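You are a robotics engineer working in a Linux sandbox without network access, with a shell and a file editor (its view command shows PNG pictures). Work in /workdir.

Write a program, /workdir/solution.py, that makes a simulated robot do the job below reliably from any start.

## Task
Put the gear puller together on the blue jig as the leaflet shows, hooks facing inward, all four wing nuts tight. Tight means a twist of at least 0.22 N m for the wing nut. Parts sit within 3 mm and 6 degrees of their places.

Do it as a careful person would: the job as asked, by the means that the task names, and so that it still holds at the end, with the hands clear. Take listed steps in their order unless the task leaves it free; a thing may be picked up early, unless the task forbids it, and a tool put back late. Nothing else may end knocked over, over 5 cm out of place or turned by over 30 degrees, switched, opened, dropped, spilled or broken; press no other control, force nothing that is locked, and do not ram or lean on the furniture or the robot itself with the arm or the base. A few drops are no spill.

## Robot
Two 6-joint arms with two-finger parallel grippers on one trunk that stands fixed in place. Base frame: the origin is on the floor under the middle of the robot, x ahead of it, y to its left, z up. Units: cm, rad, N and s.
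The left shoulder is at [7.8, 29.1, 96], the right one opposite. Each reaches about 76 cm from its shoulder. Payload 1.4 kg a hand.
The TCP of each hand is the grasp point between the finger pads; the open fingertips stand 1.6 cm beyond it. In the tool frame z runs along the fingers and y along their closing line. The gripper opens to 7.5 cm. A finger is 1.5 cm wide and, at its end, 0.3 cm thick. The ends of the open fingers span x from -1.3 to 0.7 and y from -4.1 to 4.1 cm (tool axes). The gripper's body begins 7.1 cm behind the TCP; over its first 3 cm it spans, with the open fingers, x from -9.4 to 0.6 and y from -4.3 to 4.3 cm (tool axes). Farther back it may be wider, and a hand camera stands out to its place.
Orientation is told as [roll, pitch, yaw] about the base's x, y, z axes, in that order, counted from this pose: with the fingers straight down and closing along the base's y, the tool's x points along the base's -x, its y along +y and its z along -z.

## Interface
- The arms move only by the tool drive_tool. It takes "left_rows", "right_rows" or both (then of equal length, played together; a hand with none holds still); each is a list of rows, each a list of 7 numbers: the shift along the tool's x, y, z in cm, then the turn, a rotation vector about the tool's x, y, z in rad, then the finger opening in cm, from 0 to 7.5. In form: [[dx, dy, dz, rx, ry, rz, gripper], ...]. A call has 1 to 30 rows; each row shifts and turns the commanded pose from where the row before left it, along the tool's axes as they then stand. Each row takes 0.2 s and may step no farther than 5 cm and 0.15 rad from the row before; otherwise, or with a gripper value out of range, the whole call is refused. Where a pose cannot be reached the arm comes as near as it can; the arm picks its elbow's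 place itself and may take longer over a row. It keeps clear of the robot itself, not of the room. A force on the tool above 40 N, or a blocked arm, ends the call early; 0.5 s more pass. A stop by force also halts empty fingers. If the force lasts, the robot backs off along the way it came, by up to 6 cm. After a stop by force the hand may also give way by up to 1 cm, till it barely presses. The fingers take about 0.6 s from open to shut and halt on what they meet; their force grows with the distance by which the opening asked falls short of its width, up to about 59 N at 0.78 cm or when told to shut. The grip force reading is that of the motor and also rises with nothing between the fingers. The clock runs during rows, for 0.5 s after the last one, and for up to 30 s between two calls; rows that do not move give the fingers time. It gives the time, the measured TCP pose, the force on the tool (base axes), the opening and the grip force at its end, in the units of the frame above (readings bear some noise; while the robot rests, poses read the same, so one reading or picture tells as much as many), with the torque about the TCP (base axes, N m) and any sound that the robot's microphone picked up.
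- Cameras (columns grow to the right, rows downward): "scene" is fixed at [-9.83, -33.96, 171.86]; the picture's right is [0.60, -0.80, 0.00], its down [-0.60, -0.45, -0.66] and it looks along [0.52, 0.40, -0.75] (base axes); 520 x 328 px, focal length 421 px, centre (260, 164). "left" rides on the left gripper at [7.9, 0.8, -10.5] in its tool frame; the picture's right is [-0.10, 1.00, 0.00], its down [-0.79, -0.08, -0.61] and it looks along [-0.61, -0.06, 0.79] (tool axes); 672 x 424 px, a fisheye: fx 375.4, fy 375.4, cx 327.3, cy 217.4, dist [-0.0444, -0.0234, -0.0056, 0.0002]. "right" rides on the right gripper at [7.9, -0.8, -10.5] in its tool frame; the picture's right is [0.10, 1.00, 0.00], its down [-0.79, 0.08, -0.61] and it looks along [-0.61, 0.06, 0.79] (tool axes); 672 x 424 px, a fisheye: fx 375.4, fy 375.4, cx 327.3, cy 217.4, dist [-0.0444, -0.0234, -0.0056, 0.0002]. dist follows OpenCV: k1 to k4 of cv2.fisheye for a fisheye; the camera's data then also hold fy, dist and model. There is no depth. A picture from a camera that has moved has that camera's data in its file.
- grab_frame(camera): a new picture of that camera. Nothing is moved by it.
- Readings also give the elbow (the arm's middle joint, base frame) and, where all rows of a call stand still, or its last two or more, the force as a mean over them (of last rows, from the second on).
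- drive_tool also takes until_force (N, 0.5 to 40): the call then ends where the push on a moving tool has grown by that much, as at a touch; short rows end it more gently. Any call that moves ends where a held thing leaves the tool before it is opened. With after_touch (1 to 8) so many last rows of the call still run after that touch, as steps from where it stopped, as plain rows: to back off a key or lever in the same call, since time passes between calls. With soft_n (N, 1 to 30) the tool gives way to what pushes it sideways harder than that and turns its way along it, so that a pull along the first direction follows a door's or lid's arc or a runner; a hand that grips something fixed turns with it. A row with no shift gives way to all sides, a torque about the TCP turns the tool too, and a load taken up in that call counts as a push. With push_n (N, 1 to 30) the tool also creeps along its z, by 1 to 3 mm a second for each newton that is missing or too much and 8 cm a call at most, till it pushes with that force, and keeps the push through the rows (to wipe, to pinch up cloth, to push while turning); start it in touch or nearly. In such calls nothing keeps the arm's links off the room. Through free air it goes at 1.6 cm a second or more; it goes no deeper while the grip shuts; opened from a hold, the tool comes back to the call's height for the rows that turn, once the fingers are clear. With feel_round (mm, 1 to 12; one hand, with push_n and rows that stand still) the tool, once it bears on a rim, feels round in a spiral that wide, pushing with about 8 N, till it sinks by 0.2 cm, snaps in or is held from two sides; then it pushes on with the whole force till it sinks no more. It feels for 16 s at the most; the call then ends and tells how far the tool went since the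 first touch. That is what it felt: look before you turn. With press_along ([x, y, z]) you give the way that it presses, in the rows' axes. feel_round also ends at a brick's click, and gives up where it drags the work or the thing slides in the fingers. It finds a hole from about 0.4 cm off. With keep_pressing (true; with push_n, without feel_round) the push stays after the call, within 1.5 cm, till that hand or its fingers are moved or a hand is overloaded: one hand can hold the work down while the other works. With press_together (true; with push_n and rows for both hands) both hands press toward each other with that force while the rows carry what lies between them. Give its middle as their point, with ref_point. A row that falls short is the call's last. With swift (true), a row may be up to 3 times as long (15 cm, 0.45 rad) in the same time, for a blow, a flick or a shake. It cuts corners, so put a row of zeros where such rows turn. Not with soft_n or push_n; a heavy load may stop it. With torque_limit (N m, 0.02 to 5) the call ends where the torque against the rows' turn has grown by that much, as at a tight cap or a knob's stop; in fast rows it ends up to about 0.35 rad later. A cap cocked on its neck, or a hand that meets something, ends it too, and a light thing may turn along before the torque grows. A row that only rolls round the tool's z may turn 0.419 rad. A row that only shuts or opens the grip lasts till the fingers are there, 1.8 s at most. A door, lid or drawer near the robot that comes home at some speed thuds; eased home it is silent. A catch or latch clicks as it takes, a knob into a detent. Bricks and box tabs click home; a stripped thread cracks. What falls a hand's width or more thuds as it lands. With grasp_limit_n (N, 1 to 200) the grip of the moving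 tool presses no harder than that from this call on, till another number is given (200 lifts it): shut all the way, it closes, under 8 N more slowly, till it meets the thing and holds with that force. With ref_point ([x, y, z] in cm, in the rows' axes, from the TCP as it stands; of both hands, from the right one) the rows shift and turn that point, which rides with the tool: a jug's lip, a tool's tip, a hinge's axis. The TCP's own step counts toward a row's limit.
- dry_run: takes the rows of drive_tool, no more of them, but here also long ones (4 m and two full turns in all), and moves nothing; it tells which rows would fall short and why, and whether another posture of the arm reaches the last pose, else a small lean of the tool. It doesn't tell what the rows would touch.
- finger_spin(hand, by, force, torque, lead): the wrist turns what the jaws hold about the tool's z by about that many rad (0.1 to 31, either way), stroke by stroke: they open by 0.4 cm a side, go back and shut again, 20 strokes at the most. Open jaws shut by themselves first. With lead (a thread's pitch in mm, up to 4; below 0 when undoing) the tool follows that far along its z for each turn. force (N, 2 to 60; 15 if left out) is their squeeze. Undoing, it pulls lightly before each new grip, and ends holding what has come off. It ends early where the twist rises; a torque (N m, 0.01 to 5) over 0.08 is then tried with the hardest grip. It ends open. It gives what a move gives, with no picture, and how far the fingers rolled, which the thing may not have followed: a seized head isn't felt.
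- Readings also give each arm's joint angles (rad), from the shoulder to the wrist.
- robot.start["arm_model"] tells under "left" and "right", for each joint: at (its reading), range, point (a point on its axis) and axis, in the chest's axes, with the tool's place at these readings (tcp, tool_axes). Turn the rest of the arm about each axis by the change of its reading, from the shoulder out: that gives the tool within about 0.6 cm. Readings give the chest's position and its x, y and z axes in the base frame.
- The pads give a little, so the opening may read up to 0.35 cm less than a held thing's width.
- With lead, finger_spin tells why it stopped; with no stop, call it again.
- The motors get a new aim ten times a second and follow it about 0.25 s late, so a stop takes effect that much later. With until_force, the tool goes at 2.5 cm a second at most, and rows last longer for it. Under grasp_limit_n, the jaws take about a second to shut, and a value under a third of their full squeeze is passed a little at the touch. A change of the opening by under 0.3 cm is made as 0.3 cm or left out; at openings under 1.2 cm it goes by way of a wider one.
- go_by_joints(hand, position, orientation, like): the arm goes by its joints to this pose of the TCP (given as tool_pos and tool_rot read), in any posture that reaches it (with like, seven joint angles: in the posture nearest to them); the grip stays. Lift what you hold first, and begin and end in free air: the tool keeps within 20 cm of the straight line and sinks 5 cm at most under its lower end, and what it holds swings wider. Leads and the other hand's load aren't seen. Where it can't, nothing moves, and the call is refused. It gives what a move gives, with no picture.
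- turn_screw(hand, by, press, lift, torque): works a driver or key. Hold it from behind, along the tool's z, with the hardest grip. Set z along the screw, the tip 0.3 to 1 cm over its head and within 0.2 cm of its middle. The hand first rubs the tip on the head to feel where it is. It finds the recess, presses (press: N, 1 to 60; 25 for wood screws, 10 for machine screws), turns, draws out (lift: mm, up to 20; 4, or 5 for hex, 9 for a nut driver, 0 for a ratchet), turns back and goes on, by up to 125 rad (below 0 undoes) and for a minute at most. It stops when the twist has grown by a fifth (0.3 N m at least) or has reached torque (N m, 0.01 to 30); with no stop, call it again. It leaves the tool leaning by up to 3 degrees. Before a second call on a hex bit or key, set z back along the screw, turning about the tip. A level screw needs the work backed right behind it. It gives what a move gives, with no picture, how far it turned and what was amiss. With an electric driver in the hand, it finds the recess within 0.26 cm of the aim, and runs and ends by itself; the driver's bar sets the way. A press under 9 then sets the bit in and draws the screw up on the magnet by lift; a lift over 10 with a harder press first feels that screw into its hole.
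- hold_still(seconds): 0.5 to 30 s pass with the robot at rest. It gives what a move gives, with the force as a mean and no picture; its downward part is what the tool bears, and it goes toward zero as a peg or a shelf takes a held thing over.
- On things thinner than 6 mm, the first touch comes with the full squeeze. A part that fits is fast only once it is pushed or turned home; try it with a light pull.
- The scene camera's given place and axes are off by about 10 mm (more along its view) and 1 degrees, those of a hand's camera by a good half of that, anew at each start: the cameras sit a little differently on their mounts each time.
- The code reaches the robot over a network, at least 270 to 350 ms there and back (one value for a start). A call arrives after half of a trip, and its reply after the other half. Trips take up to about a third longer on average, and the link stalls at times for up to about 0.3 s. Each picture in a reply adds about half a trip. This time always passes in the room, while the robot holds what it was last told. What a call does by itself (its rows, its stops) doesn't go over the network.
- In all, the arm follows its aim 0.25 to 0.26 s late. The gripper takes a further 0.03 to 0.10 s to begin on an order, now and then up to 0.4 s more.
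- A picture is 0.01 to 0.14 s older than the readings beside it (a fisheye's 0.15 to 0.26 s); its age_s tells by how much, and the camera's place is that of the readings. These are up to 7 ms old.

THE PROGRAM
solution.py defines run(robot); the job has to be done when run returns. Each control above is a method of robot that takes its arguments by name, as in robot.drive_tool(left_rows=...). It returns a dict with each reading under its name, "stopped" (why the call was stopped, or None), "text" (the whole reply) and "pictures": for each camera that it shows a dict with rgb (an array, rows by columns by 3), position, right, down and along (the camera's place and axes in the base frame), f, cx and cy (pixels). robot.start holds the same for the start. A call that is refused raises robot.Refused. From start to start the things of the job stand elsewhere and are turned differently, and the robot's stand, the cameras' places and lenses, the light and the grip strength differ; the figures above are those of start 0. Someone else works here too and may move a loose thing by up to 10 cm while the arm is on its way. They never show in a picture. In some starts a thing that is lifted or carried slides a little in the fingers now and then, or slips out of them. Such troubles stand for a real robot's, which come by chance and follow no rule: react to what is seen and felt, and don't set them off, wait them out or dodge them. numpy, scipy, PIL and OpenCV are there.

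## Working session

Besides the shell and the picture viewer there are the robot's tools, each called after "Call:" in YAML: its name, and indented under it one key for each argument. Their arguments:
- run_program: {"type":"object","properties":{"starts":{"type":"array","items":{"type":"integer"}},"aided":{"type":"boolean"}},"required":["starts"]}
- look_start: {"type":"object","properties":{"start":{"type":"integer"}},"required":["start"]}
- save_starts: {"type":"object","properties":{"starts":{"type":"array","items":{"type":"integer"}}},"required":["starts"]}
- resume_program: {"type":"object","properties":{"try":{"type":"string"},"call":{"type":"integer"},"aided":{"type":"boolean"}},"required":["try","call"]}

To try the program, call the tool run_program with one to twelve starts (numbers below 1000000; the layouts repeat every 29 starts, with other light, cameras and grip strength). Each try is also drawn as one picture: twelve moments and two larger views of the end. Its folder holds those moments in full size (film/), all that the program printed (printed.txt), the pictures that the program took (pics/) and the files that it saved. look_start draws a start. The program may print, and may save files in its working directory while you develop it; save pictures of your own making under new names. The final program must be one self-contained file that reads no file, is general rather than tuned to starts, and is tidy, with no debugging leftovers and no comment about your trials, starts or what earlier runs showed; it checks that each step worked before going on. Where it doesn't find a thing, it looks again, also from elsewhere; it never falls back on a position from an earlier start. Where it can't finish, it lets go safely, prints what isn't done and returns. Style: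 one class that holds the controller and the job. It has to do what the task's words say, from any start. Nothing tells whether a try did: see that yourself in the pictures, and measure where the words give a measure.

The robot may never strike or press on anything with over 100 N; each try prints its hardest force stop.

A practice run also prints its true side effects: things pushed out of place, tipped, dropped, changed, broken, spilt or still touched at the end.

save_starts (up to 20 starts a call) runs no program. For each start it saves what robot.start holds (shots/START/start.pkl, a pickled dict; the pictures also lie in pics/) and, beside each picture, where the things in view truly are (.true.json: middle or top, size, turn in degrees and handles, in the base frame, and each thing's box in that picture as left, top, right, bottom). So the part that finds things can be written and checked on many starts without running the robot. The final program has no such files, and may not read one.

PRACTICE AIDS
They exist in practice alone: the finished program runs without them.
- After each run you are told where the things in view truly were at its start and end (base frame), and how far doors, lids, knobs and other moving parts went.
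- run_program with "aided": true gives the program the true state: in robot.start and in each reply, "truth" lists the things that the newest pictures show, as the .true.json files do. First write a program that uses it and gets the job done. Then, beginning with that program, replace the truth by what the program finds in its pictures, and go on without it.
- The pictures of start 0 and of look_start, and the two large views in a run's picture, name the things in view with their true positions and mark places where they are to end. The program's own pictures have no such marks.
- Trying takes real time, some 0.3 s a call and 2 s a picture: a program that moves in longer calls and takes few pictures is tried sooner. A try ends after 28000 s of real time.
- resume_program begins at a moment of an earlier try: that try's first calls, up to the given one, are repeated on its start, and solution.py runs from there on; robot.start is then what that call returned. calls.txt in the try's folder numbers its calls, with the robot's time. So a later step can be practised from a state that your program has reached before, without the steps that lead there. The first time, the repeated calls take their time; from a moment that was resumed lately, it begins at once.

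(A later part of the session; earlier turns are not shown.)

```bash
cd /workdir; cat src/d_ctl.py src/e_cal.py
```

```text
class Failed(Exception):
    """A step of the job can't be done."""


class Assembler:
    """The controller and the job."""

    def __init__(self, robot):
        self.robot, self.now = robot, robot.start
        self.arms = [make_arm(name, robot.start) for name in ('left', 'right')]
        self.jig = Item(kind='jig', shape=jig_shape(), pose=None)
        self.seats = seats()
        self.fixtures, self.parts, self.sightings, self.active = [self.jig], [], [], None
        self.stand = [(level(0, 0, TABLE - 10), np.array([200, 200, 10])), (level(0, 0, 81.5), np.array([15.5, 42.5, 1.7]))]
        self.stand += [(level(*arm.foot[:2], 90), np.array([4.5, 4.5, 8])) for arm in self.arms]
        self.boxes, self.leaflet, self.top, self.heights = self.stand, None, None, None
        self.landmark, self.setbacks, self.chance = self.jig.shape, [], np.random.default_rng(0)

    # ------------------------------------------------------------ moving

    def joints(self, arm):
        """The joint readings, made finer with the reading of the tool's place."""
        coarse = np.array(self.now[arm.name + '_joint angles'])[JOINTS]
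        slope = jacobian(arm, coarse)[:3]
        off = self.now[arm.name + '_tool_pos'] - forward(arm, coarse, False)[0][:3, 3]
        return coarse + slope.T @ np.linalg.solve(slope @ slope.T + 1200 * np.eye(3), off)

    def stance(self, arm):
        """The joint readings less the play in the gears."""
        joints = self.joints(arm)
        return joints - PLAY * np.clip((arm.aim - joints) / (0.8 * FRICTION - 1.6 * PLAY), -1, 1)

    def tool(self, arm):
        return tool_at(arm, self.stance(arm))

    def opening(self, arm):
        return self.now[arm.name + '_opening']

    def anchor(self, arm, aim=None):
        """Makes the commanded pose known, by commanding an aim or else the present joints outright."""
        arm.aim = self.joints(arm) if aim is None else aim
        pose = forward(arm, arm.aim, False)[0]
        angles = Rotation.from_matrix(pose[:3, :3] @ DOWN).as_euler('xyz')
        with suppress(self.robot.Refused):
            self.now = self.robot.go_by_joints(hand=arm.name, position=pose[:3, 3].tolist(), orientation=angles.tolist(),
                                               like=np.insert(arm.aim, 2, 0).tolist())

    def rows(self, arm, aims, grips, pace):
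        """Rows that lead through joint aims, split where a step is too long, and the aim after each."""
        rows, passed = [], []
        aim, pose = arm.aim, forward(arm, arm.aim, False)[0]
        for goal, grip in zip(aims, grips):
            count = 1
            while True:
                stops = [aim + (goal - aim) * k / count for k in range(1, count + 1)]
                poses = [pose] + [forward(arm, stop, False)[0] for stop in stops]
                steps = np.array([gap(a, b) for a, b in zip(poses, poses[1:])])
                size = max(np.linalg.norm(steps[:, :3], axis=1).max() / pace, np.linalg.norm(steps[:, 3:], axis=1).max() / 0.147)
                if size <= 1:
                    break
                count = max(count + 1, int(count * size))
            rows += [[*step.tolist(), float(grip)] for step in steps]
            passed += stops
            aim, pose = goal, poses[-1]
        return rows, passed

    def drive(self, arm, aims, grips=None, pace=4.9, **options):
        """Plays joint aims, a row or more for each.  Returns False where a limit on the torque ended it."""
        aims = np.clip(aims, arm.limits[:, 0] + 0.01, arm.limits[:, 1] - 0.01)
        rows, passed = self.rows(arm, aims, np.broadcast_to(arm.grip if grips is None else grips, len(aims)), pace)
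        for first in range(0, len(rows), 30):
            self.now = self.robot.drive_tool(**{arm.name + '_rows': rows[first:first + 30]}, **options)
            arm.aim, arm.grip = passed[first:first + 30][-1], rows[first:first + 30][-1][6]
            stopped = self.now['stopped'] or any('out of reach' in key for key in self.now)
            if stopped:
                self.anchor(arm)
            if arm.held is not None and abs(self.opening(arm) - arm.held.width) > 0.35:
                raise Failed(f'a {arm.held.kind} slipped')
            if stopped and 'torque_limit' in options:
                return False
            sagging = arm.held is not None and 'blocked' in str(stopped) and np.abs(aims[-1] - arm.aim).max() < 0.1
            if sagging:
                break
            if stopped:
                raise Failed('the arm was stopped')
        return True

    def slack(self, arm, joints):
        """The aim that leaves the joints where they are, in the middle of their friction."""
        if arm.held is None:
            return joints + arm.sag
        middle = carry(tool_at(arm, joints) @ arm.held.grip, KINDS[arm.held.kind].middle)
        return joints + arm.sag + jacobian(arm, joints, middle)[2] * 0.0981 * KINDS[arm.held.kind].mass / STIFFNESS

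    def friction(self, arm, joints):
        """By how much each joint trails its aim: the shoulder the more, the farther the arm reaches."""
        tool, points, _ = forward(arm, joints)
        return arm.friction + np.eye(6)[1] * 5e-4 * (np.hypot(*((points[3] + tool[:3, 3]) / 2 - points[1])[:2]) - 40)

    def go(self, arm, stops, learn=True, **options):
        """Pulls the joints through stances against their friction, and learns how far they trail."""
        stops, start = np.array(stops), self.stance(arm)
        ways = np.clip(np.diff(stops, axis=0, prepend=[start]) / 0.0015, -1, 1)
        aims = [self.slack(arm, stop) + self.friction(arm, stop) * way for stop, way in zip(stops, ways)]
        self.drive(arm, aims + aims[-1:], **options)
        stance = self.stance(arm)
        if learn and np.abs(stops[-1] - stance).max() < 0.025:
            moved = (np.abs(ways[-1]) > 0.99) & ((stance - start) * ways[-1] > 0.004)
            miss = np.clip(stops[-1] - stance, -0.012, 0.012) * moved
            arm.sag = np.clip(arm.sag + (0, 0.2, 0.2, 0.15, 0.1, 0.05) * miss, -0.016, 0.012)
            arm.friction = np.clip(arm.friction + 0.08 * miss * ways[-1], 0.6 * FRICTION, 1.5 * FRICTION)

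    def line(self, arm, *goals, pace=1.5, **options):
        """Moves the tool straight from pose to pose."""
        stops = []
        for start, goal in zip([self.tool(arm), *goals], goals):
            way = gap(start, goal)
            count = int(max(np.linalg.norm(way[:3]) / pace, np.linalg.norm(way[3:]) / 0.14)) + 1
            stops += [solve(arm, start @ nudge(way * (k + 1) / count), 0.02) for k in range(count)]
        if stops[-1] is None:
            raise Failed('a pose is out of reach')
        self.go(arm, [stop for stop in stops if stop is not None], **options)

    def lift(self, arm, height, **options):
        """Raises the tool straight up, as far as the arm can."""
        tool = self.tool(arm)
        goals = (frame(Z * rise) @ tool for rise in np.linspace(0, height, int(height / 1.4) + 2)[1:])
        if goals := list(takewhile(lambda goal: solve(arm, goal, 0.02) is not None, goals)):
            self.line(arm, *goals, **options)

    def reach(self, arm, goal, sideways, upward, turned=0.03, tries=3, point=Z):
        """Closes in on a tool pose with the fewest, finest joints.  Gives the miss of a point on the tool, in tolerances."""
        within = np.array([sideways, sideways, upward, turned, turned, turned])
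        for attempt in range(tries + 1):
            stance = self.stance(arm)
            tool = tool_at(arm, stance)
            miss = np.r_[carry(goal, point) - carry(tool, point), rotvec(goal[:3, :3] @ tool[:3, :3].T)] / within
            if np.abs(miss).max() < 1 or attempt == tries:
                return np.abs(miss).max()
            slope = jacobian(arm, stance, carry(tool, point)) / within[:, None]
            noise = np.sum((slope * SCATTER) ** 2, 0)
            options = []
            for used in np.array(list(product((0, 1), repeat=6)))[1:]:
                step = np.linalg.solve((slope * used).T @ (slope * used) + 30 * np.eye(6), (slope * used).T @ miss)
                options.append((np.sum((slope @ step - miss) ** 2) + noise @ used, step))
            self.go(arm, [stance + min(options, key=lambda option: option[0])[1]])

    def set_grip(self, arm, opening, force=200):
        self.drive(arm, [self.slack(arm, self.stance(arm))] * 3, [arm.grip, opening, opening], grasp_limit_n=force)

    # ------------------------------------------------------------ keeping clear

    def surroundings(self, without=()):
        """The points of all things that stand about."""
        held = [arm.held for arm in self.arms]
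        return np.vstack([np.zeros(3)] + [carry(thing.pose, thing.shape.cloud) for thing in self.fixtures + self.parts
                                          if thing.pose is not None and thing not in without and thing not in held])

    def box_gap(self, points, radii=0):
        """How far sets of points are from the big surfaces."""
        gaps = []
        for pose, half in self.boxes:
            over = np.abs(carry(inverse(pose), points)) - half
            gaps.append((np.linalg.norm(np.maximum(over, 0), axis=-1) + np.minimum(over.max(-1), 0) - radii).min(-1))
        return np.min(gaps, 0)

    def clearance(self, tool, cloud, width, opening):
        """How far the hand is from everything else."""
        points = hand_points(tool, opening)
        near = cloud[(cloud[:, 2] > np.min(points[:, 2] - HAND[:, 3]) - 3) & (np.abs(cloud[:, :2] - tool[:2, 3]).max(1) < 17)]
        return hand_gap(carry(inverse(tool), near), width, opening).min(initial=min(self.box_gap(points, HAND[:, 3]), 3))

    def headroom(self, arm, joints, cloud, tree, opening):
        """How far the hand and its load are from everything else."""
        tool = tool_at(arm, joints)
        room = min(self.clearance(tool, cloud, min(opening, arm.grip), max(opening, self.opening(arm))), body_gap(arm, joints[None])[0])
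        if arm.held is not None:
            load = carry(tool @ arm.held.grip, thin(arm.held.shape.cloud, 1.0))
            room = min(room, tree.query(load, distance_upper_bound=3)[0].min(), self.box_gap(load))
        return room

    def travel(self, arm, goal, opening=None):
        """Goes to joints by the simplest way that keeps clear of everything."""
        if goal is None:
            raise Failed('a pose is out of reach')
        if self.active is not arm:
            self.park(self.active)
            self.anchor(arm)
            self.active = arm
        opening = arm.grip if opening is None else opening
        start, cloud = self.stance(arm), self.surroundings()
        tree, up = cKDTree(cloud), np.array([0, -0.12, 0, 0, 0, 0])
        ends = [min(self.headroom(arm, joints, cloud, tree, opening) - 0.1, 2.5) for joints in (start, goal)]
        tucked = [np.array([joints[0], 0.25, 1.6, 1.15, 1.57, joints[5]]) for joints in (start, goal)]
        best = None
        for via in ([], [start + up], [goal + up], [start + up, goal + up], [start + up, tucked[0], goal + up],
                    [start + up, tucked[1], goal + up], [start + up, *tucked, goal + up], [*tucked]):
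            stops, path = [start, *via, goal], []
            for a, b in zip(stops, stops[1:]):
                count = int(np.abs(b - a) @ (50, 50, 30, 20, 20, 12) / 3) + 1
                path += [a + (b - a) * (k + 1) / count for k in range(count)]
            run = np.cumsum(np.linalg.norm(np.diff([tool_at(arm, q)[:3, 3] for q in [start, *path]], axis=0), axis=1))
            wanted = np.minimum(np.minimum(ends[0] + 0.25 * run, ends[1] + 0.25 * (run[-1] - run)), 2.5)
            lack = max(need - self.headroom(arm, q, cloud, tree, opening) for q, need in zip(path, wanted))
            if best is None or lack < best[0] - 0.2:
                best = lack, stops[1:]
            if lack <= 0:
                break
        stops = []
        for before, stop in zip([start, *best[1]], best[1]):
            stops += [before + (stop - before) * 0.03, stop - (stop - before) * 0.08, stop]
        self.go(arm, stops, grips=opening)

    def hover(self, arm, poses, opening=None):
        """Goes to the first of some tool poses that is well in reach, or else just in reach, ready for fine work."""
        found = (solve(arm, pose, margin) for margin, pose in product((0.12, 0.02), poses))
        self.travel(arm, next((joints for joints in found if joints is not None), None), opening)
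        self.anchor(arm, arm.aim)

    def park(self, arm):
        if arm is not None:
            self.travel(arm, PARKED)

    # ------------------------------------------------------------ seeing

    def camera(self, arm, joints):
        return tool_at(arm, joints) @ arm.mount @ nudge(arm.error[6:12])

    def look(self, arm):
        picture = self.robot.grab_frame(camera=arm.name)['pictures'][arm.name]
        return self.view_of(arm, picture, self.stance(arm), self.opening(arm))

    def view_of(self, arm, picture, joints, opening):
        """A hand camera's picture, with the hand and its load masked out."""
        view = make_view(picture, self.camera(arm, joints))
        view.arm, view.joints, view.opening, view.tool = arm, joints, opening, tool_at(arm, joints)
        view.whole = view.usable.copy()
        blocks = [np.array(list(product((0.6, -4), (-5.6, 5.6), (-6.5, -9))))]
        for side in (1, -1):
            corners = finger_corners(opening, side)
            blocks += [corners[k:k + 2].reshape(-1, 3) for k in range(len(corners) - 1)]
        for block in blocks:
            paint(view.usable, view, carry(view.tool, block), 0, 3)
        if arm.white is None:
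            black = np.median(colours(view)[cv2.erode(view.whole - view.usable, disc(14)) > 0], axis=0) + 2
            arm.white = black.mean() / black
        view.white = arm.white
        return view

    # ------------------------------------------------------------ calibrating

    def calibrate(self, move_jig):
        """Fits the joints' zeros, the cameras' mounts and the arms' feet to all sightings of the jig."""
        scale = np.r_[DOUBT, DOUBT, np.array([5, 5, 0.5]) * (1 if move_jig else 1e-6)]
        for _ in range(3):
            normal, pull = np.eye(39), -np.r_[self.arms[0].error, self.arms[1].error, 0, 0, 0] / scale
            for sighting in self.sightings:
                arm = sighting.arm
                first = 18 * (arm is self.arms[1])
                mount = arm.mount @ nudge(arm.error[6:12])
                tool, slope = tool_at(arm, sighting.joints), np.zeros((6, 39))
                miss = gap(tool, self.jig.pose @ sighting.camera @ inverse(mount))
                slope[:, first:first + 6] = np.kron(np.eye(2), tool[:3, :3].T) @ jacobian(arm, sighting.joints)
                slope[:, first + 6:first + 12] = adjoint(mount)
                slope[:, first + 12:first + 18] = adjoint(inverse(tool) @ frame(arm.foot))
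                slope[:, 36:] = -adjoint(inverse(tool) @ self.jig.pose)[:, [0, 1, 5]]
                slope *= scale
                weight = np.linalg.inv(sighting.doubt)
                weight /= 1 + miss @ weight @ miss / 40
                normal += slope.T @ weight @ slope
                pull += slope.T @ weight @ miss
            step = np.linalg.solve(normal, pull) * scale
            self.arms[0].error += step[:18]
            self.arms[1].error += step[18:36]
            self.jig.pose = self.jig.pose @ level(step[36], step[37], 0, step[38])

    def jig_fit(self, view, doubt):
        """Where the jig appears in a view, when its pose is uncertain by about doubt cm; None if it isn't seen."""
        shape, others = self.landmark, self.others(view, self.jig)
        starts = [self.jig.pose] if len(outline(view, shape, self.jig.pose, others)) >= 150 else []
        if doubt > 1:
            starts.append(best_patch(floor_plan([view], PLATE, jig_colour), JIG_SIZE, PLATE)[0])
        rough, fits = doubt > 0.35, []
        for start in starts:
            for shift in slide(view, shape, start, min(24 * doubt, 40), others, 3) if rough else [np.eye(4)]:
                fits.append(settle([view], shape, shift @ start, shift @ view.tool, np.repeat([1, 0.05], 3) * min(doubt, 1),
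                                   others, (10, 8, 6, 4, 3, 2.5, 2.5) if rough else (6, 4, 3, 2.5, 2.5)))
        best = max(fits, key=lambda fit: fit.match, default=None)
        return best if best and best.match > 0.5 else None

    def register(self, view):
        """Moves a view till it agrees with the jig.  Gives what leads from true poses to those that the arm takes them for."""
        fit = self.jig_fit(view, 0.2) or self.jig_fit(view, 0.5)
        slip = fit.pose @ inverse(self.jig.pose) if fit else np.eye(4)
        self.note('jig', fit and fit.match, carry(slip, carry(view.tool, Z)) - carry(view.tool, Z))
        view.pose, view.tool = inverse(slip) @ view.pose, inverse(slip) @ view.tool
        return slip

    def sight_jig(self, view, doubt, move_jig=False):
        """Uses a view of the jig to calibrate."""
        fit = self.jig_fit(view, doubt)
        if fit:
            self.sightings.append(Item(arm=view.arm, joints=view.joints, camera=inverse(fit.pose) @ view.pose,
                                       doubt=fit.doubt + np.diag(np.repeat([0.06, 0.002], 3) ** 2)))
            self.calibrate(move_jig)
        return fit

    def sharpen(self, views):
        """Calibrates with whatever these views show of the jig, and brings their poses up to date."""
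        for view in views:
            view.pose, view.tool = self.camera(view.arm, view.joints), tool_at(view.arm, view.joints)
            if not any(sighting.joints is view.joints for sighting in self.sightings):
                self.sight_jig(view, 0.3, True)
        for view in views:
            view.pose, view.tool = self.camera(view.arm, view.joints), tool_at(view.arm, view.joints)

    def others(self, view, thing):
        """The shapes and poses of what may hide a thing in a view."""
        return [(other.shape, view.tool @ other.grip if other is view.arm.held else other.pose)
                for other in self.fixtures + self.parts if other is not thing and other.pose is not None]

    def viewpoints(self, arm, target, distances, yaws, tilts):
        """Joints from which the camera looks at a point, in clear air."""
        cloud, radial = self.surroundings(), np.arctan2(*(target - arm.foot)[1::-1])
        for distance, yaw, tilt in product(distances, yaws, tilts):
            pose = hand_pose((0, 0, 0), radial + yaw, tilt)
            pose[:3, 3] = target - pose[:3, :3] @ (LENS + distance * np.array([-0.33, 0, 0.944]))
            joints = solve(arm, pose, 0.12)
            if joints is not None and joints[2] > TAUT + 0.18 and pose[2, 3] > 84 and self.clearance(pose, cloud, 0, 7.5) > 2.2:
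                yield joints

    def find_jig(self):
        """Looks over the table from above with every camera till the blue plate shows."""
        self.park(self.arms[1])
        views = []
        for yaws in ((0.75, 0.25), (1.0, 0.5, 0, -0.4)):
            for arm, yaw in product(self.arms, yaws):
                self.travel(arm, np.array([yaw, -0.13, 1.7, 1.27, 1.57, 0]), 7.5)
                views.append(self.look(arm))
            self.jig.pose, share = best_patch(floor_plan(views, PLATE, jig_colour), JIG_SIZE, PLATE)
            if share > 0.5:
                return views
        raise Failed('the jig was not found')

    def learn_arm(self, arm, count=8):
        """Looks at the jig from stances as unlike each other as can be."""
        options = [joints for spot in ((0, 0, 0), (-6, 5, 0), (5, 3, 0), (-5, -6, 0), (4, -6, 0))
                   for joints in self.viewpoints(arm, carry(self.jig.pose, spot), (22, 30), np.linspace(-1.5, 1.5, 7), (-0.3, 0, 0.3, 0.6))]
        for joints in list(options[::3]):
            options += [joints + (0, 0, 0, 0, lean, 0) - (lean * 0.45 * arm.signs[0] * arm.signs[4], 0.04, 0, 0, 0, 0) for lean in (-0.3, 0.3)]
        cloud = self.surroundings()
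        options = np.array([joints for joints in options if self.clearance(tool_at(arm, joints), cloud, 0, 7.5) > 2.2])
        chosen = [options[np.abs(options - options.mean(0)).sum(1).argmin()]]
        while len(chosen) < count:
            apart = np.linalg.norm((options[:, None] - chosen) * (1.5, 1, 1, 1, 2, 0.7), axis=2).min(1)
            chosen.append(options[apart.argmax()])
        seen = 0
        while chosen:
            here = self.joints(arm) if seen else chosen[0]
            self.travel(arm, chosen.pop(np.abs(np.array(chosen) - here).max(1).argmin()), 7.5)
            seen += bool(self.sight_jig(self.look(arm), (3, 2, 1.5, 1)[min(seen, 3)], True))
        if seen < count / 2:
            raise Failed('the jig is not where it seemed to be')
```

```bash
cd /workdir; cat src/e_see.py src/e_sur.py
```

```text
    # ------------------------------------------------------------ finding the things

    def best_views(self, views, point, count):
        """The nearest views that show a point, from different sides."""
        chosen = []
        around = point + np.vstack([np.eye(3), -np.eye(3)]) * 1.2
        shown = [sample(view.usable, pixels_of(view, around), cv2.INTER_NEAREST).mean() for view in views]
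        for k in np.argsort([np.linalg.norm(view.pose[:3, 3] - point) + 60 * (1 - part) for view, part in zip(views, shown)]):
            sight = unit(views[k].pose[:3, 3] - point)
            if shown[k] > 0.3 and len(chosen) < count and all(sight @ unit(view.pose[:3, 3] - point) < 0.99 for view in chosen):
                chosen.append(views[k])
        return chosen

    def chart(self, views):
        """Finds the table's top, the leaflet and the boards."""
        shade = floor_plan(views, TABLE, tint)
        shade = np.clip(shade - np.median(shade[inside(self.jig.pose, (40, 110))]), 0.03, 0.2)
        edge = best_line((np.roll(shade, 2, 0) - np.roll(shade, -2, 0)) * inside(self.jig.pose @ frame(-24 * X), (16, 110)))
        foot = best_patch((np.roll(shade, -3, 0) - np.roll(shade, 3, 0)) * inside(self.jig.pose @ frame(22 * X), (19, 80)) * 6, (2.4, 42), TABLE)[0]
        self.leaflet = foot @ frame(axes=turn(0.3 * Y)) @ frame((4, 0, 13))
        self.boxes = self.stand + [(self.leaflet, np.array([4, 21.2, 15]))]
        self.top = ((CELLS - edge[:2, 3]) @ edge[:2, 0] > 0.5) & inside(self.jig.pose, (68, 119)) & ~inside(foot @ frame(10 * X), (21, 42.6))
        pale = floor_plan(views, BOARD, paleness)
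        wood = self.top & ~inside(self.jig.pose, np.add(JIG_SIZE, 1))
        pale = np.clip((pale - np.median(pale[wood])) / 0.06, -0.5, 1.5) * wood
        found = []
        for _ in BOARDS:
            start = best_patch(pale, BOARD_SIZE, BOARD)[0]
            pale[inside(start, BOARD_SIZE)] = 0
            near = self.best_views(views, start[:3, 3], 5)
            found.append({kind: max((board_fit(near, shape, start @ spin) for spin in spins(2)), key=lambda fit: fit.match)
                          for kind, shape in BOARDS.items()})
        found.sort(key=lambda fits: fits['board'].match - fits['rack'].match)
        self.fixtures[1:] = [Item(kind=kind, shape=shape, pose=fits[kind].pose) for (kind, shape), fits in zip(BOARDS.items(), found)]
        self.note('boards', [[round(fit.match, 2) for fit in fits.values()] for fits in found])
        self.heights = np.full(CELLS.shape[:2], TABLE)
        for fixture in self.fixtures:
            size, height = (JIG_SIZE, PLATE) if fixture is self.jig else (BOARD_SIZE, BOARD)
            pose = level(*fixture.pose[:2, 3], height, heading(fixture.pose))
            self.boxes.append((pose @ frame(-Z), np.r_[size, 2] / 2))
            self.heights[inside(pose, size)] = height
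            points = carry(pose, fixture.shape.cloud)
            np.maximum.at(self.heights, cell_of(points), points[:, 2])

    def lay(self, part, play=0.3):
        """Corrects the pose of a part that seems to lie over, under or aslant the ground, within some play."""
        floor = ndimage.minimum_filter(self.heights, 6)[cell_of(carry(part.pose, part.shape.cloud))]
        up = max((part.pose[:3, :3] @ rest[2] for rest in KINDS[part.kind].rests), key=lambda up: up[2])
        flat = np.ptp(floor) < 0.05 and up[2] > 1 - play / 30 and part.kind != 'yoke'
        pose = frame(middle_of(part), turn(np.cross(up, Z) * flat)) @ frame(-middle_of(part)) @ part.pose
        if (rise := np.max(floor - carry(pose, part.shape.cloud)[:, 2])) > -play and (flat or rise > 0):
            part.pose = frame(Z * (rise if flat else min(rise, 0.3))) @ pose

    def strangeness(self, view, test):
        """How surely each pixel shows something that a colour test tells from the wood under it, and how much it counts."""
        shade, cue, light = (cv2.GaussianBlur(measure(colours(view)), (0, 0), 0.6) for measure in (tint, test, brightness))
        pixels = np.moveaxis(np.indices(shade.shape)[::-1], 0, -1)
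        low = ground(view, pixels, TABLE)
        high = low + (view.pose[:3, 3] - low) * (PLATE - TABLE) / (view.pose[2, 3] - TABLE)
        plate = inside(self.jig.pose, np.add(JIG_SIZE, -0.5), high)
        wood = self.top[cell_of(low)] & ~inside(self.jig.pose, np.add(JIG_SIZE, 0.6), high) & ~inside(self.jig.pose, np.add(JIG_SIZE, 0.6), low)
        tops, rims = (np.any([inside(board.pose, np.add(BOARD_SIZE, more), places) for board in self.fixtures[1:] for places in heights], 0)
                      for more, heights in ((-0.8, [high]), (0.8, [low, high])))
        plain = wood & (view.usable > 0) & (shade < -0.15) & (shade > -0.75)
        on_table = (cue - usual(cue, plain & ~rims) - 0.05) / 0.1
        cloud, shaded = self.surroundings(), np.full(self.top.shape, test is not tint, np.uint8)
        shaded[cell_of(cloud[cloud[:, 2] > PLATE + 0.2])] = 1
        dark = (usual(light, plain & tops) - light - 0.45) / 0.3 * (cv2.dilate(shaded, disc(5))[cell_of(high)] == 0)
        on_board = np.maximum((cue - usual(cue, plain & tops) - 0.08) / 0.1, dark)
        on_plate, red = (0.42 - shade) / 0.2 if test is tint else (cue - 0.2) / 0.15, (-0.8 - shade) / 0.2
        value = np.select([plate, tops, rims], [on_plate, on_board, np.minimum(on_table, on_board)], on_table)
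        if test is tint:
            value, counts, known = np.maximum(value, red), plate | wood, [self.jig] + self.parts
        else:
            value, counts, known = np.minimum(value, 1 - red), (plate | wood) & (tops | ~rims), self.fixtures[1:] + self.rivals()
        verdict = np.dstack([np.clip(value, 0, 1), view.usable * counts]).astype(np.float32)
        paint(verdict, view, carry(self.leaflet, list(product((-4.3, 0), (-21.2, -7, 7, 21.2), (-13, 0, 15)))), (0, 0), 2)
        for thing in known:
            self.explain(view, verdict, thing)
        return verdict

    def rivals(self):
        """The known parts that may be taken for a lost washer, which can also lie on the mounted ones."""
        return [part for part in self.parts if part.seat is None or part.kind == 'washer']

    def explain(self, view, verdict, thing):
        for part in thing.shape.prisms[thing in self.fixtures:]:
            paint(verdict, view, carry(thing.pose, part.corners), (0, 0), 2)

    def guesses(self, kind, seed, views, verdicts):
        """The poses in which a part, resting at a seed point, best fills what is strange there, and how far each may lean."""
        shape, chance, count = KINDS[kind].shape, np.random.default_rng(0), 120
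        size = np.ptp(shape.cloud, axis=0).max()
        step, corner = 0.15 + size / 60, np.r_[seed - 0.8 * size - 0.5, TABLE]
        grid = np.moveaxis(np.indices(np.ceil(np.array([1.6 * size + 1, 1.6 * size + 1, 7.5]) / step).astype(int)), 0, -1)
        volume = gather(views, verdicts, grid * step + corner, 0.15)
        points = thin(shape.cloud, 0.35 + size / 25)
        middle, floor, found = points.mean(0), ndimage.minimum_filter(self.heights, 2), []
        uneven = np.ptp(self.heights[np.linalg.norm(CELLS - seed, axis=-1) < 0.6 * size]) > 0.3
        for rest, sway in product(KINDS[kind].rests, [KINDS[kind].sway] if kind == 'yoke' else [0, KINDS[kind].sway][:1 + uneven]):
            states = np.c_[np.tile(seed, (12, 1)), np.arange(12) * np.pi / 6, np.zeros((12, 2))]
            noise = np.array([0, 0, 0.2, sway, sway * min(1, 6 / size)])
            for shrink in (1, 1, 0.6, 0.4, 0.25, 0.15):
                tried = (states[:, None] + chance.normal(size=(12, count, 5)) * noise * shrink * (np.arange(count) > 0)[:, None]).reshape(-1, 5)
                axes = Rotation.from_euler('ZYX', tried[:, 2:]).as_matrix() @ rest
                world = (points - middle) @ axes.transpose(0, 2, 1)
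                if not noise[0]:
                    tried[:, :2] -= world[np.arange(len(tried)), chance.integers(len(points), size=len(tried)), :2]
                    noise[:2] = 0.25 + size / 25
                world[..., :2] += tried[:, None, :2]
                rise = np.max(floor[cell_of(world)] - world[..., 2], 1)
                world[..., 2] += rise[:, None]
                fill = ndimage.map_coordinates(volume, np.moveaxis((world - corner) / step, -1, 0), order=1).mean(1)
                best = np.arange(12) * count + fill.reshape(12, count).argmax(1)
                states = tried[best]
            poses = []
            for k in best[np.argsort(-fill[best])]:
                pose = frame((*tried[k, :2], rise[k]), axes[k]) @ frame(-middle)
                if len(poses) < 2 and all(likeness(kind, pose, other) > 0.08 * size for other in poses):
                    poses.append(pose)
                    found.append((fill[k], pose, sway))
        least = max(0.75 * max(fill for fill, _, _ in found), 0.4 if size > 6 else 0.3)
        return [(pose, sway) for fill, pose, sway in found if fill > least]

    def silhouette(self, views, verdicts, shape, pose):
        """The share of a shape's silhouettes that is strange, and that part's mean area less the rest's."""
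        strange, whole, shown = 0, 1e-6, 1e-6
        for view, verdict in zip(views, verdicts):
            mask = np.zeros(view.usable.shape, np.uint8)
            for part in shape.prisms:
                paint(mask, view, carry(pose, part.corners), 1)
            value, weight = verdict[cv2.erode(mask, np.ones((2, 2), np.uint8)) > 0].T
            area = (np.linalg.norm(view.pose[:3, 3] - pose[:3, 3]) / view.lens.f) ** 2
            strange, whole, shown = strange + value @ weight * area, whole + weight.sum() * area, shown + weight.sum() / max(len(weight), 1)
        return strange / whole, (strange - 0.5 * (whole - strange)) / shown

    def identify(self, kinds, seed, views, verdicts):
        """The part that best accounts for something strange at a seed point."""
        def some(point, count):
            chosen = self.best_views(views, point, count)
            return chosen, [verdicts[views.index(view)] for view in chosen]

        def rate(kind, pose, sway, turns=None):
            shape, pivot, lean = KINDS[kind].shape, carry(pose, KINDS[kind].middle), 0.01 + 0.5 * sway
            near, spread = some(pivot, 4), np.array([0.3, 0.3, 0.1 + lean, lean, lean, 0.3])
            if turns is None:
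                fit = settle(near[0], shape, pose, frame(pivot), spread, others, (8, 6, 5, 4, 3, 2.5, 2.5) if shape.radius > 5 else (4, 3, 3, 2.5, 2.5))
            else:
                fit = refit(near[0], shape, pose, pivot, spread, others, 7.5, turns / shape.radius)
            share, area = self.silhouette(*near, shape, fit.pose)
            return Item(kind=kind, pose=fit.pose, sway=sway, merit=fit.match * min(share + 0.35, 1.3 * area, 1),
                        rank=fit.match ** 1.5 * max(area, 0.2) ** 0.5 * (0.85 if sway else 1))

        wide, others = some(np.r_[seed, self.heights[cell_of(seed)] + 1], 7), self.others(views[0], None)
        fits = []
        for kind in kinds if len(wide[0]) > 1 else ():
            rough = [rate(kind, pose, sway) for pose, sway in self.guesses(kind, seed, *wide)]
            best = max(rough, key=lambda fit: fit.rank, default=None)
            fits += [best, rate(kind, best.pose, best.sway, np.arange(-2, 3) * 0.4)] if best and best.merit > 0.15 else []
        self.note('identify', seed.round(1), ['%s%s t%d m%.2f r%.2f' % (fit.kind, '*' * (fit.sway > 0), np.degrees(np.arccos(fit.pose[2, 2])), fit.merit, fit.rank) for fit in fits])
        return max(fits, key=lambda fit: fit.rank, default=None)

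    def missing(self, kind):
        return KINDS[kind].count - sum(part.kind == kind for part in self.parts)

    def find_parts(self, views, least=0.3):
        """Finds the parts that are not yet known: on the rack, then anywhere, the big ones first."""
        def add(found):
            apart = (np.linalg.norm((carry(part.pose, part.shape.cloud) - middle_of(found)) * (1, 1, 0.3), axis=1).min()
                     for part in (self.rivals() if found.kind == 'washer' else self.parts))
            if self.missing(found.kind) and min(apart, default=1) > 0.7:
                self.parts.append(Item(kind=found.kind, shape=KINDS[found.kind].shape, pose=found.pose, sway=found.sway, grip=None, seat=None,
                                       merit=found.merit))
                for view, verdict in zip(views, verdicts):
                    self.explain(view, verdict, self.parts[-1])

        verdicts, used = [], None
        for kind, slot in SLOTS:
            pose = self.fixtures[1].pose @ slot
            if self.missing(kind) and all(np.linalg.norm(part.pose[:3, 3] - pose[:3, 3]) > 1.5 for part in self.parts):
                fit = settle(self.best_views(views, pose[:3, 3], 4), KINDS[kind].shape, pose, pose, np.array([0.2, 0.2, 0.05, 0.01, 0.01, 0.03]),
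                             self.others(views[0], None), (4, 3, 2.5))
                self.note('slot', kind, fit.match)
                if fit.match > 0.45:
                    add(Item(kind=kind, pose=fit.pose, sway=0, merit=fit.match))
        for kinds, area, test in ((['yoke'], 6, tint), (['jaw', 'link'], 9, tint), (['bolt', 'nut'], 0.6, tint), (['washer'], 1, yellowness)):
            if not any(map(self.missing, kinds)):
                continue
            if test is not used:
                verdicts[:], used = [self.strangeness(view, test) for view in views], test
            if kinds == ['yoke']:
                plan = floor_plan(views, TABLE + 2.5, lambda rgb: tint(rgb) < -0.9) * self.top
            else:
                plan = np.max([gather(views, verdicts, np.dstack([CELLS, self.heights + rise]), 0.15) for rise in (0.4, 1.2)], 0)
            plan = cv2.GaussianBlur(plan, (0, 0), area ** 0.5)
            peaks, fits = np.argwhere((plan == ndimage.maximum_filter(plan, 5)) & (plan > 0.25)), []
            for peak in peaks[np.argsort(-plan[tuple(peaks.T)])][:48]:
                seed, sought = CELLS[tuple(peak)], [kind for kind in kinds if self.missing(kind)]
                if sought and all(np.linalg.norm(carry(fit.pose, KINDS[fit.kind].shape.cloud)[:, :2] - seed, axis=1).min() > 0.9 for fit in fits):
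                    fit = self.identify(sought, seed, views, verdicts)
                    fits += [fit] if fit and fit.merit > least else []
                    if fit and fit.merit > 0.62:
                        add(fit)
            for fit in sorted(fits, key=lambda fit: -fit.merit):
                add(fit)

    def picture_from(self, arm, joints):
        """Takes a picture from a stance; gives none if the arm can't get there."""
        with suppress(Failed):
            self.travel(arm, joints, 7.5)
            return [self.look(arm)]
        return []

    def sweep(self, shift):
        """Takes pictures of the whole table top, each arm on its side."""
        views = []
        for arm, rows in zip(self.arms[::-1], ((-50, -35, -20, -5), (0, 15, 30, 45))):
            spots = []
            for number, y in enumerate(rows):
                for x in (-17, 0, 16)[::1 if number % 2 else -1]:
                    way = (carry(self.jig.pose, (x + shift[0], y + shift[1], 0)) - arm.foot) * (1, 1, 0)
                    spot = arm.foot * (1, 1, 0) + unit(way) * np.clip(np.linalg.norm(way), 20, 56) + Z * PLATE
                    if all(np.linalg.norm(spot - other) > 8 for other in spots):
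                        views += self.picture_from(arm, next(self.viewpoints(arm, spot, (30, 35, 26), (shift[2],), (0.1, -0.1, 0.3, -0.3, 0.5)), None))
                        spots.append(spot)
        return views

    def inspect(self, point, distances=(22, 26, 30, 35)):
        """Takes pictures of a place from up to three sides."""
        arm = min(self.arms, key=lambda arm: np.linalg.norm(point - arm.foot) - 8 * (arm is self.active))
        views = []
        for yaws, tilts in (((0.8, 0.5), (0.3, 0.1, 0.5, -0.2)), ((0,), (-0.3, -0.1, 0.1, 0.3, 0.5)), ((-0.8, -0.5), (0.3, 0.1, 0.5, -0.2))):
            views += self.picture_from(arm, next(self.viewpoints(arm, point, distances, yaws, tilts), None))
        return views

    def review(self, views, least=0.45):
        """Forgets the loose parts that these views don't confirm, and finds all that are missing, with a closer look at unclear ones."""
        for part in list(self.parts):
            near = self.best_views(views, middle_of(part), 3)
            if part.seat is None and len(near) > 1 and np.linalg.norm(near[0].pose[:3, 3] - middle_of(part)) < 40:
                fit = settle(near, part.shape, part.pose, frame(middle_of(part)), np.array([0.15, 0.15, 0.05, 0.01, 0.01, 0.05]), self.others(near[0], part))
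                self.note('review', part.kind, fit.match)
                if fit.match < min(0.42, 0.75 * part.merit):
                    self.parts.remove(part)
        known = list(self.parts)
        self.find_parts(views)
        if unclear := [part for part in self.parts if part not in known and part.merit < (0.5 if abs(part.pose[2, 2]) > 0.9 else 0.62)]:
            for part in unclear:
                views += self.inspect(middle_of(part), (19, 22, 26, 30, 35))
            self.parts = [part for part in self.parts if part not in unclear]
            self.find_parts(views, least)

    def search(self, views=()):
        """Sweeps the table, each time from other places, till all parts are known."""
        views = list(views)
        for shift, least in (((0, 0, 0), 0.42), ((7, -7, 0.4), 0.37), ((-5, 7, -0.4), 0.3))[bool(views):]:
            if any(map(self.missing, KINDS)):
                views += self.sweep(shift)
                self.review(views, least)

    def get_ready(self):
        """Finds the jig, calibrates both arms on it, and finds everything else."""
        views = self.find_jig()
        self.boxes = self.stand + [(self.jig.pose @ frame((17, 0, -1), turn(Y * 0.25)) @ frame((2, 0, 14)), np.array([2, 29, 14]))]
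        for arm in self.arms:
            self.learn_arm(arm)
        views += self.sweep((0, 0, 0))
        self.sharpen(views)
        self.chart(views)
        self.review(views, 0.37)
        self.search(views)

    def seek(self, part, places):
        """Looks for a part that isn't where it was thought to be: round the likely places first, then everywhere."""
        self.parts.remove(part)
        views = []
        for distances, place in product(((22, 26, 30, 35), (36, 32, 28)), places):
            if self.missing(part.kind):
                views += self.inspect(place, distances)
                self.review(views)
        self.search()
```

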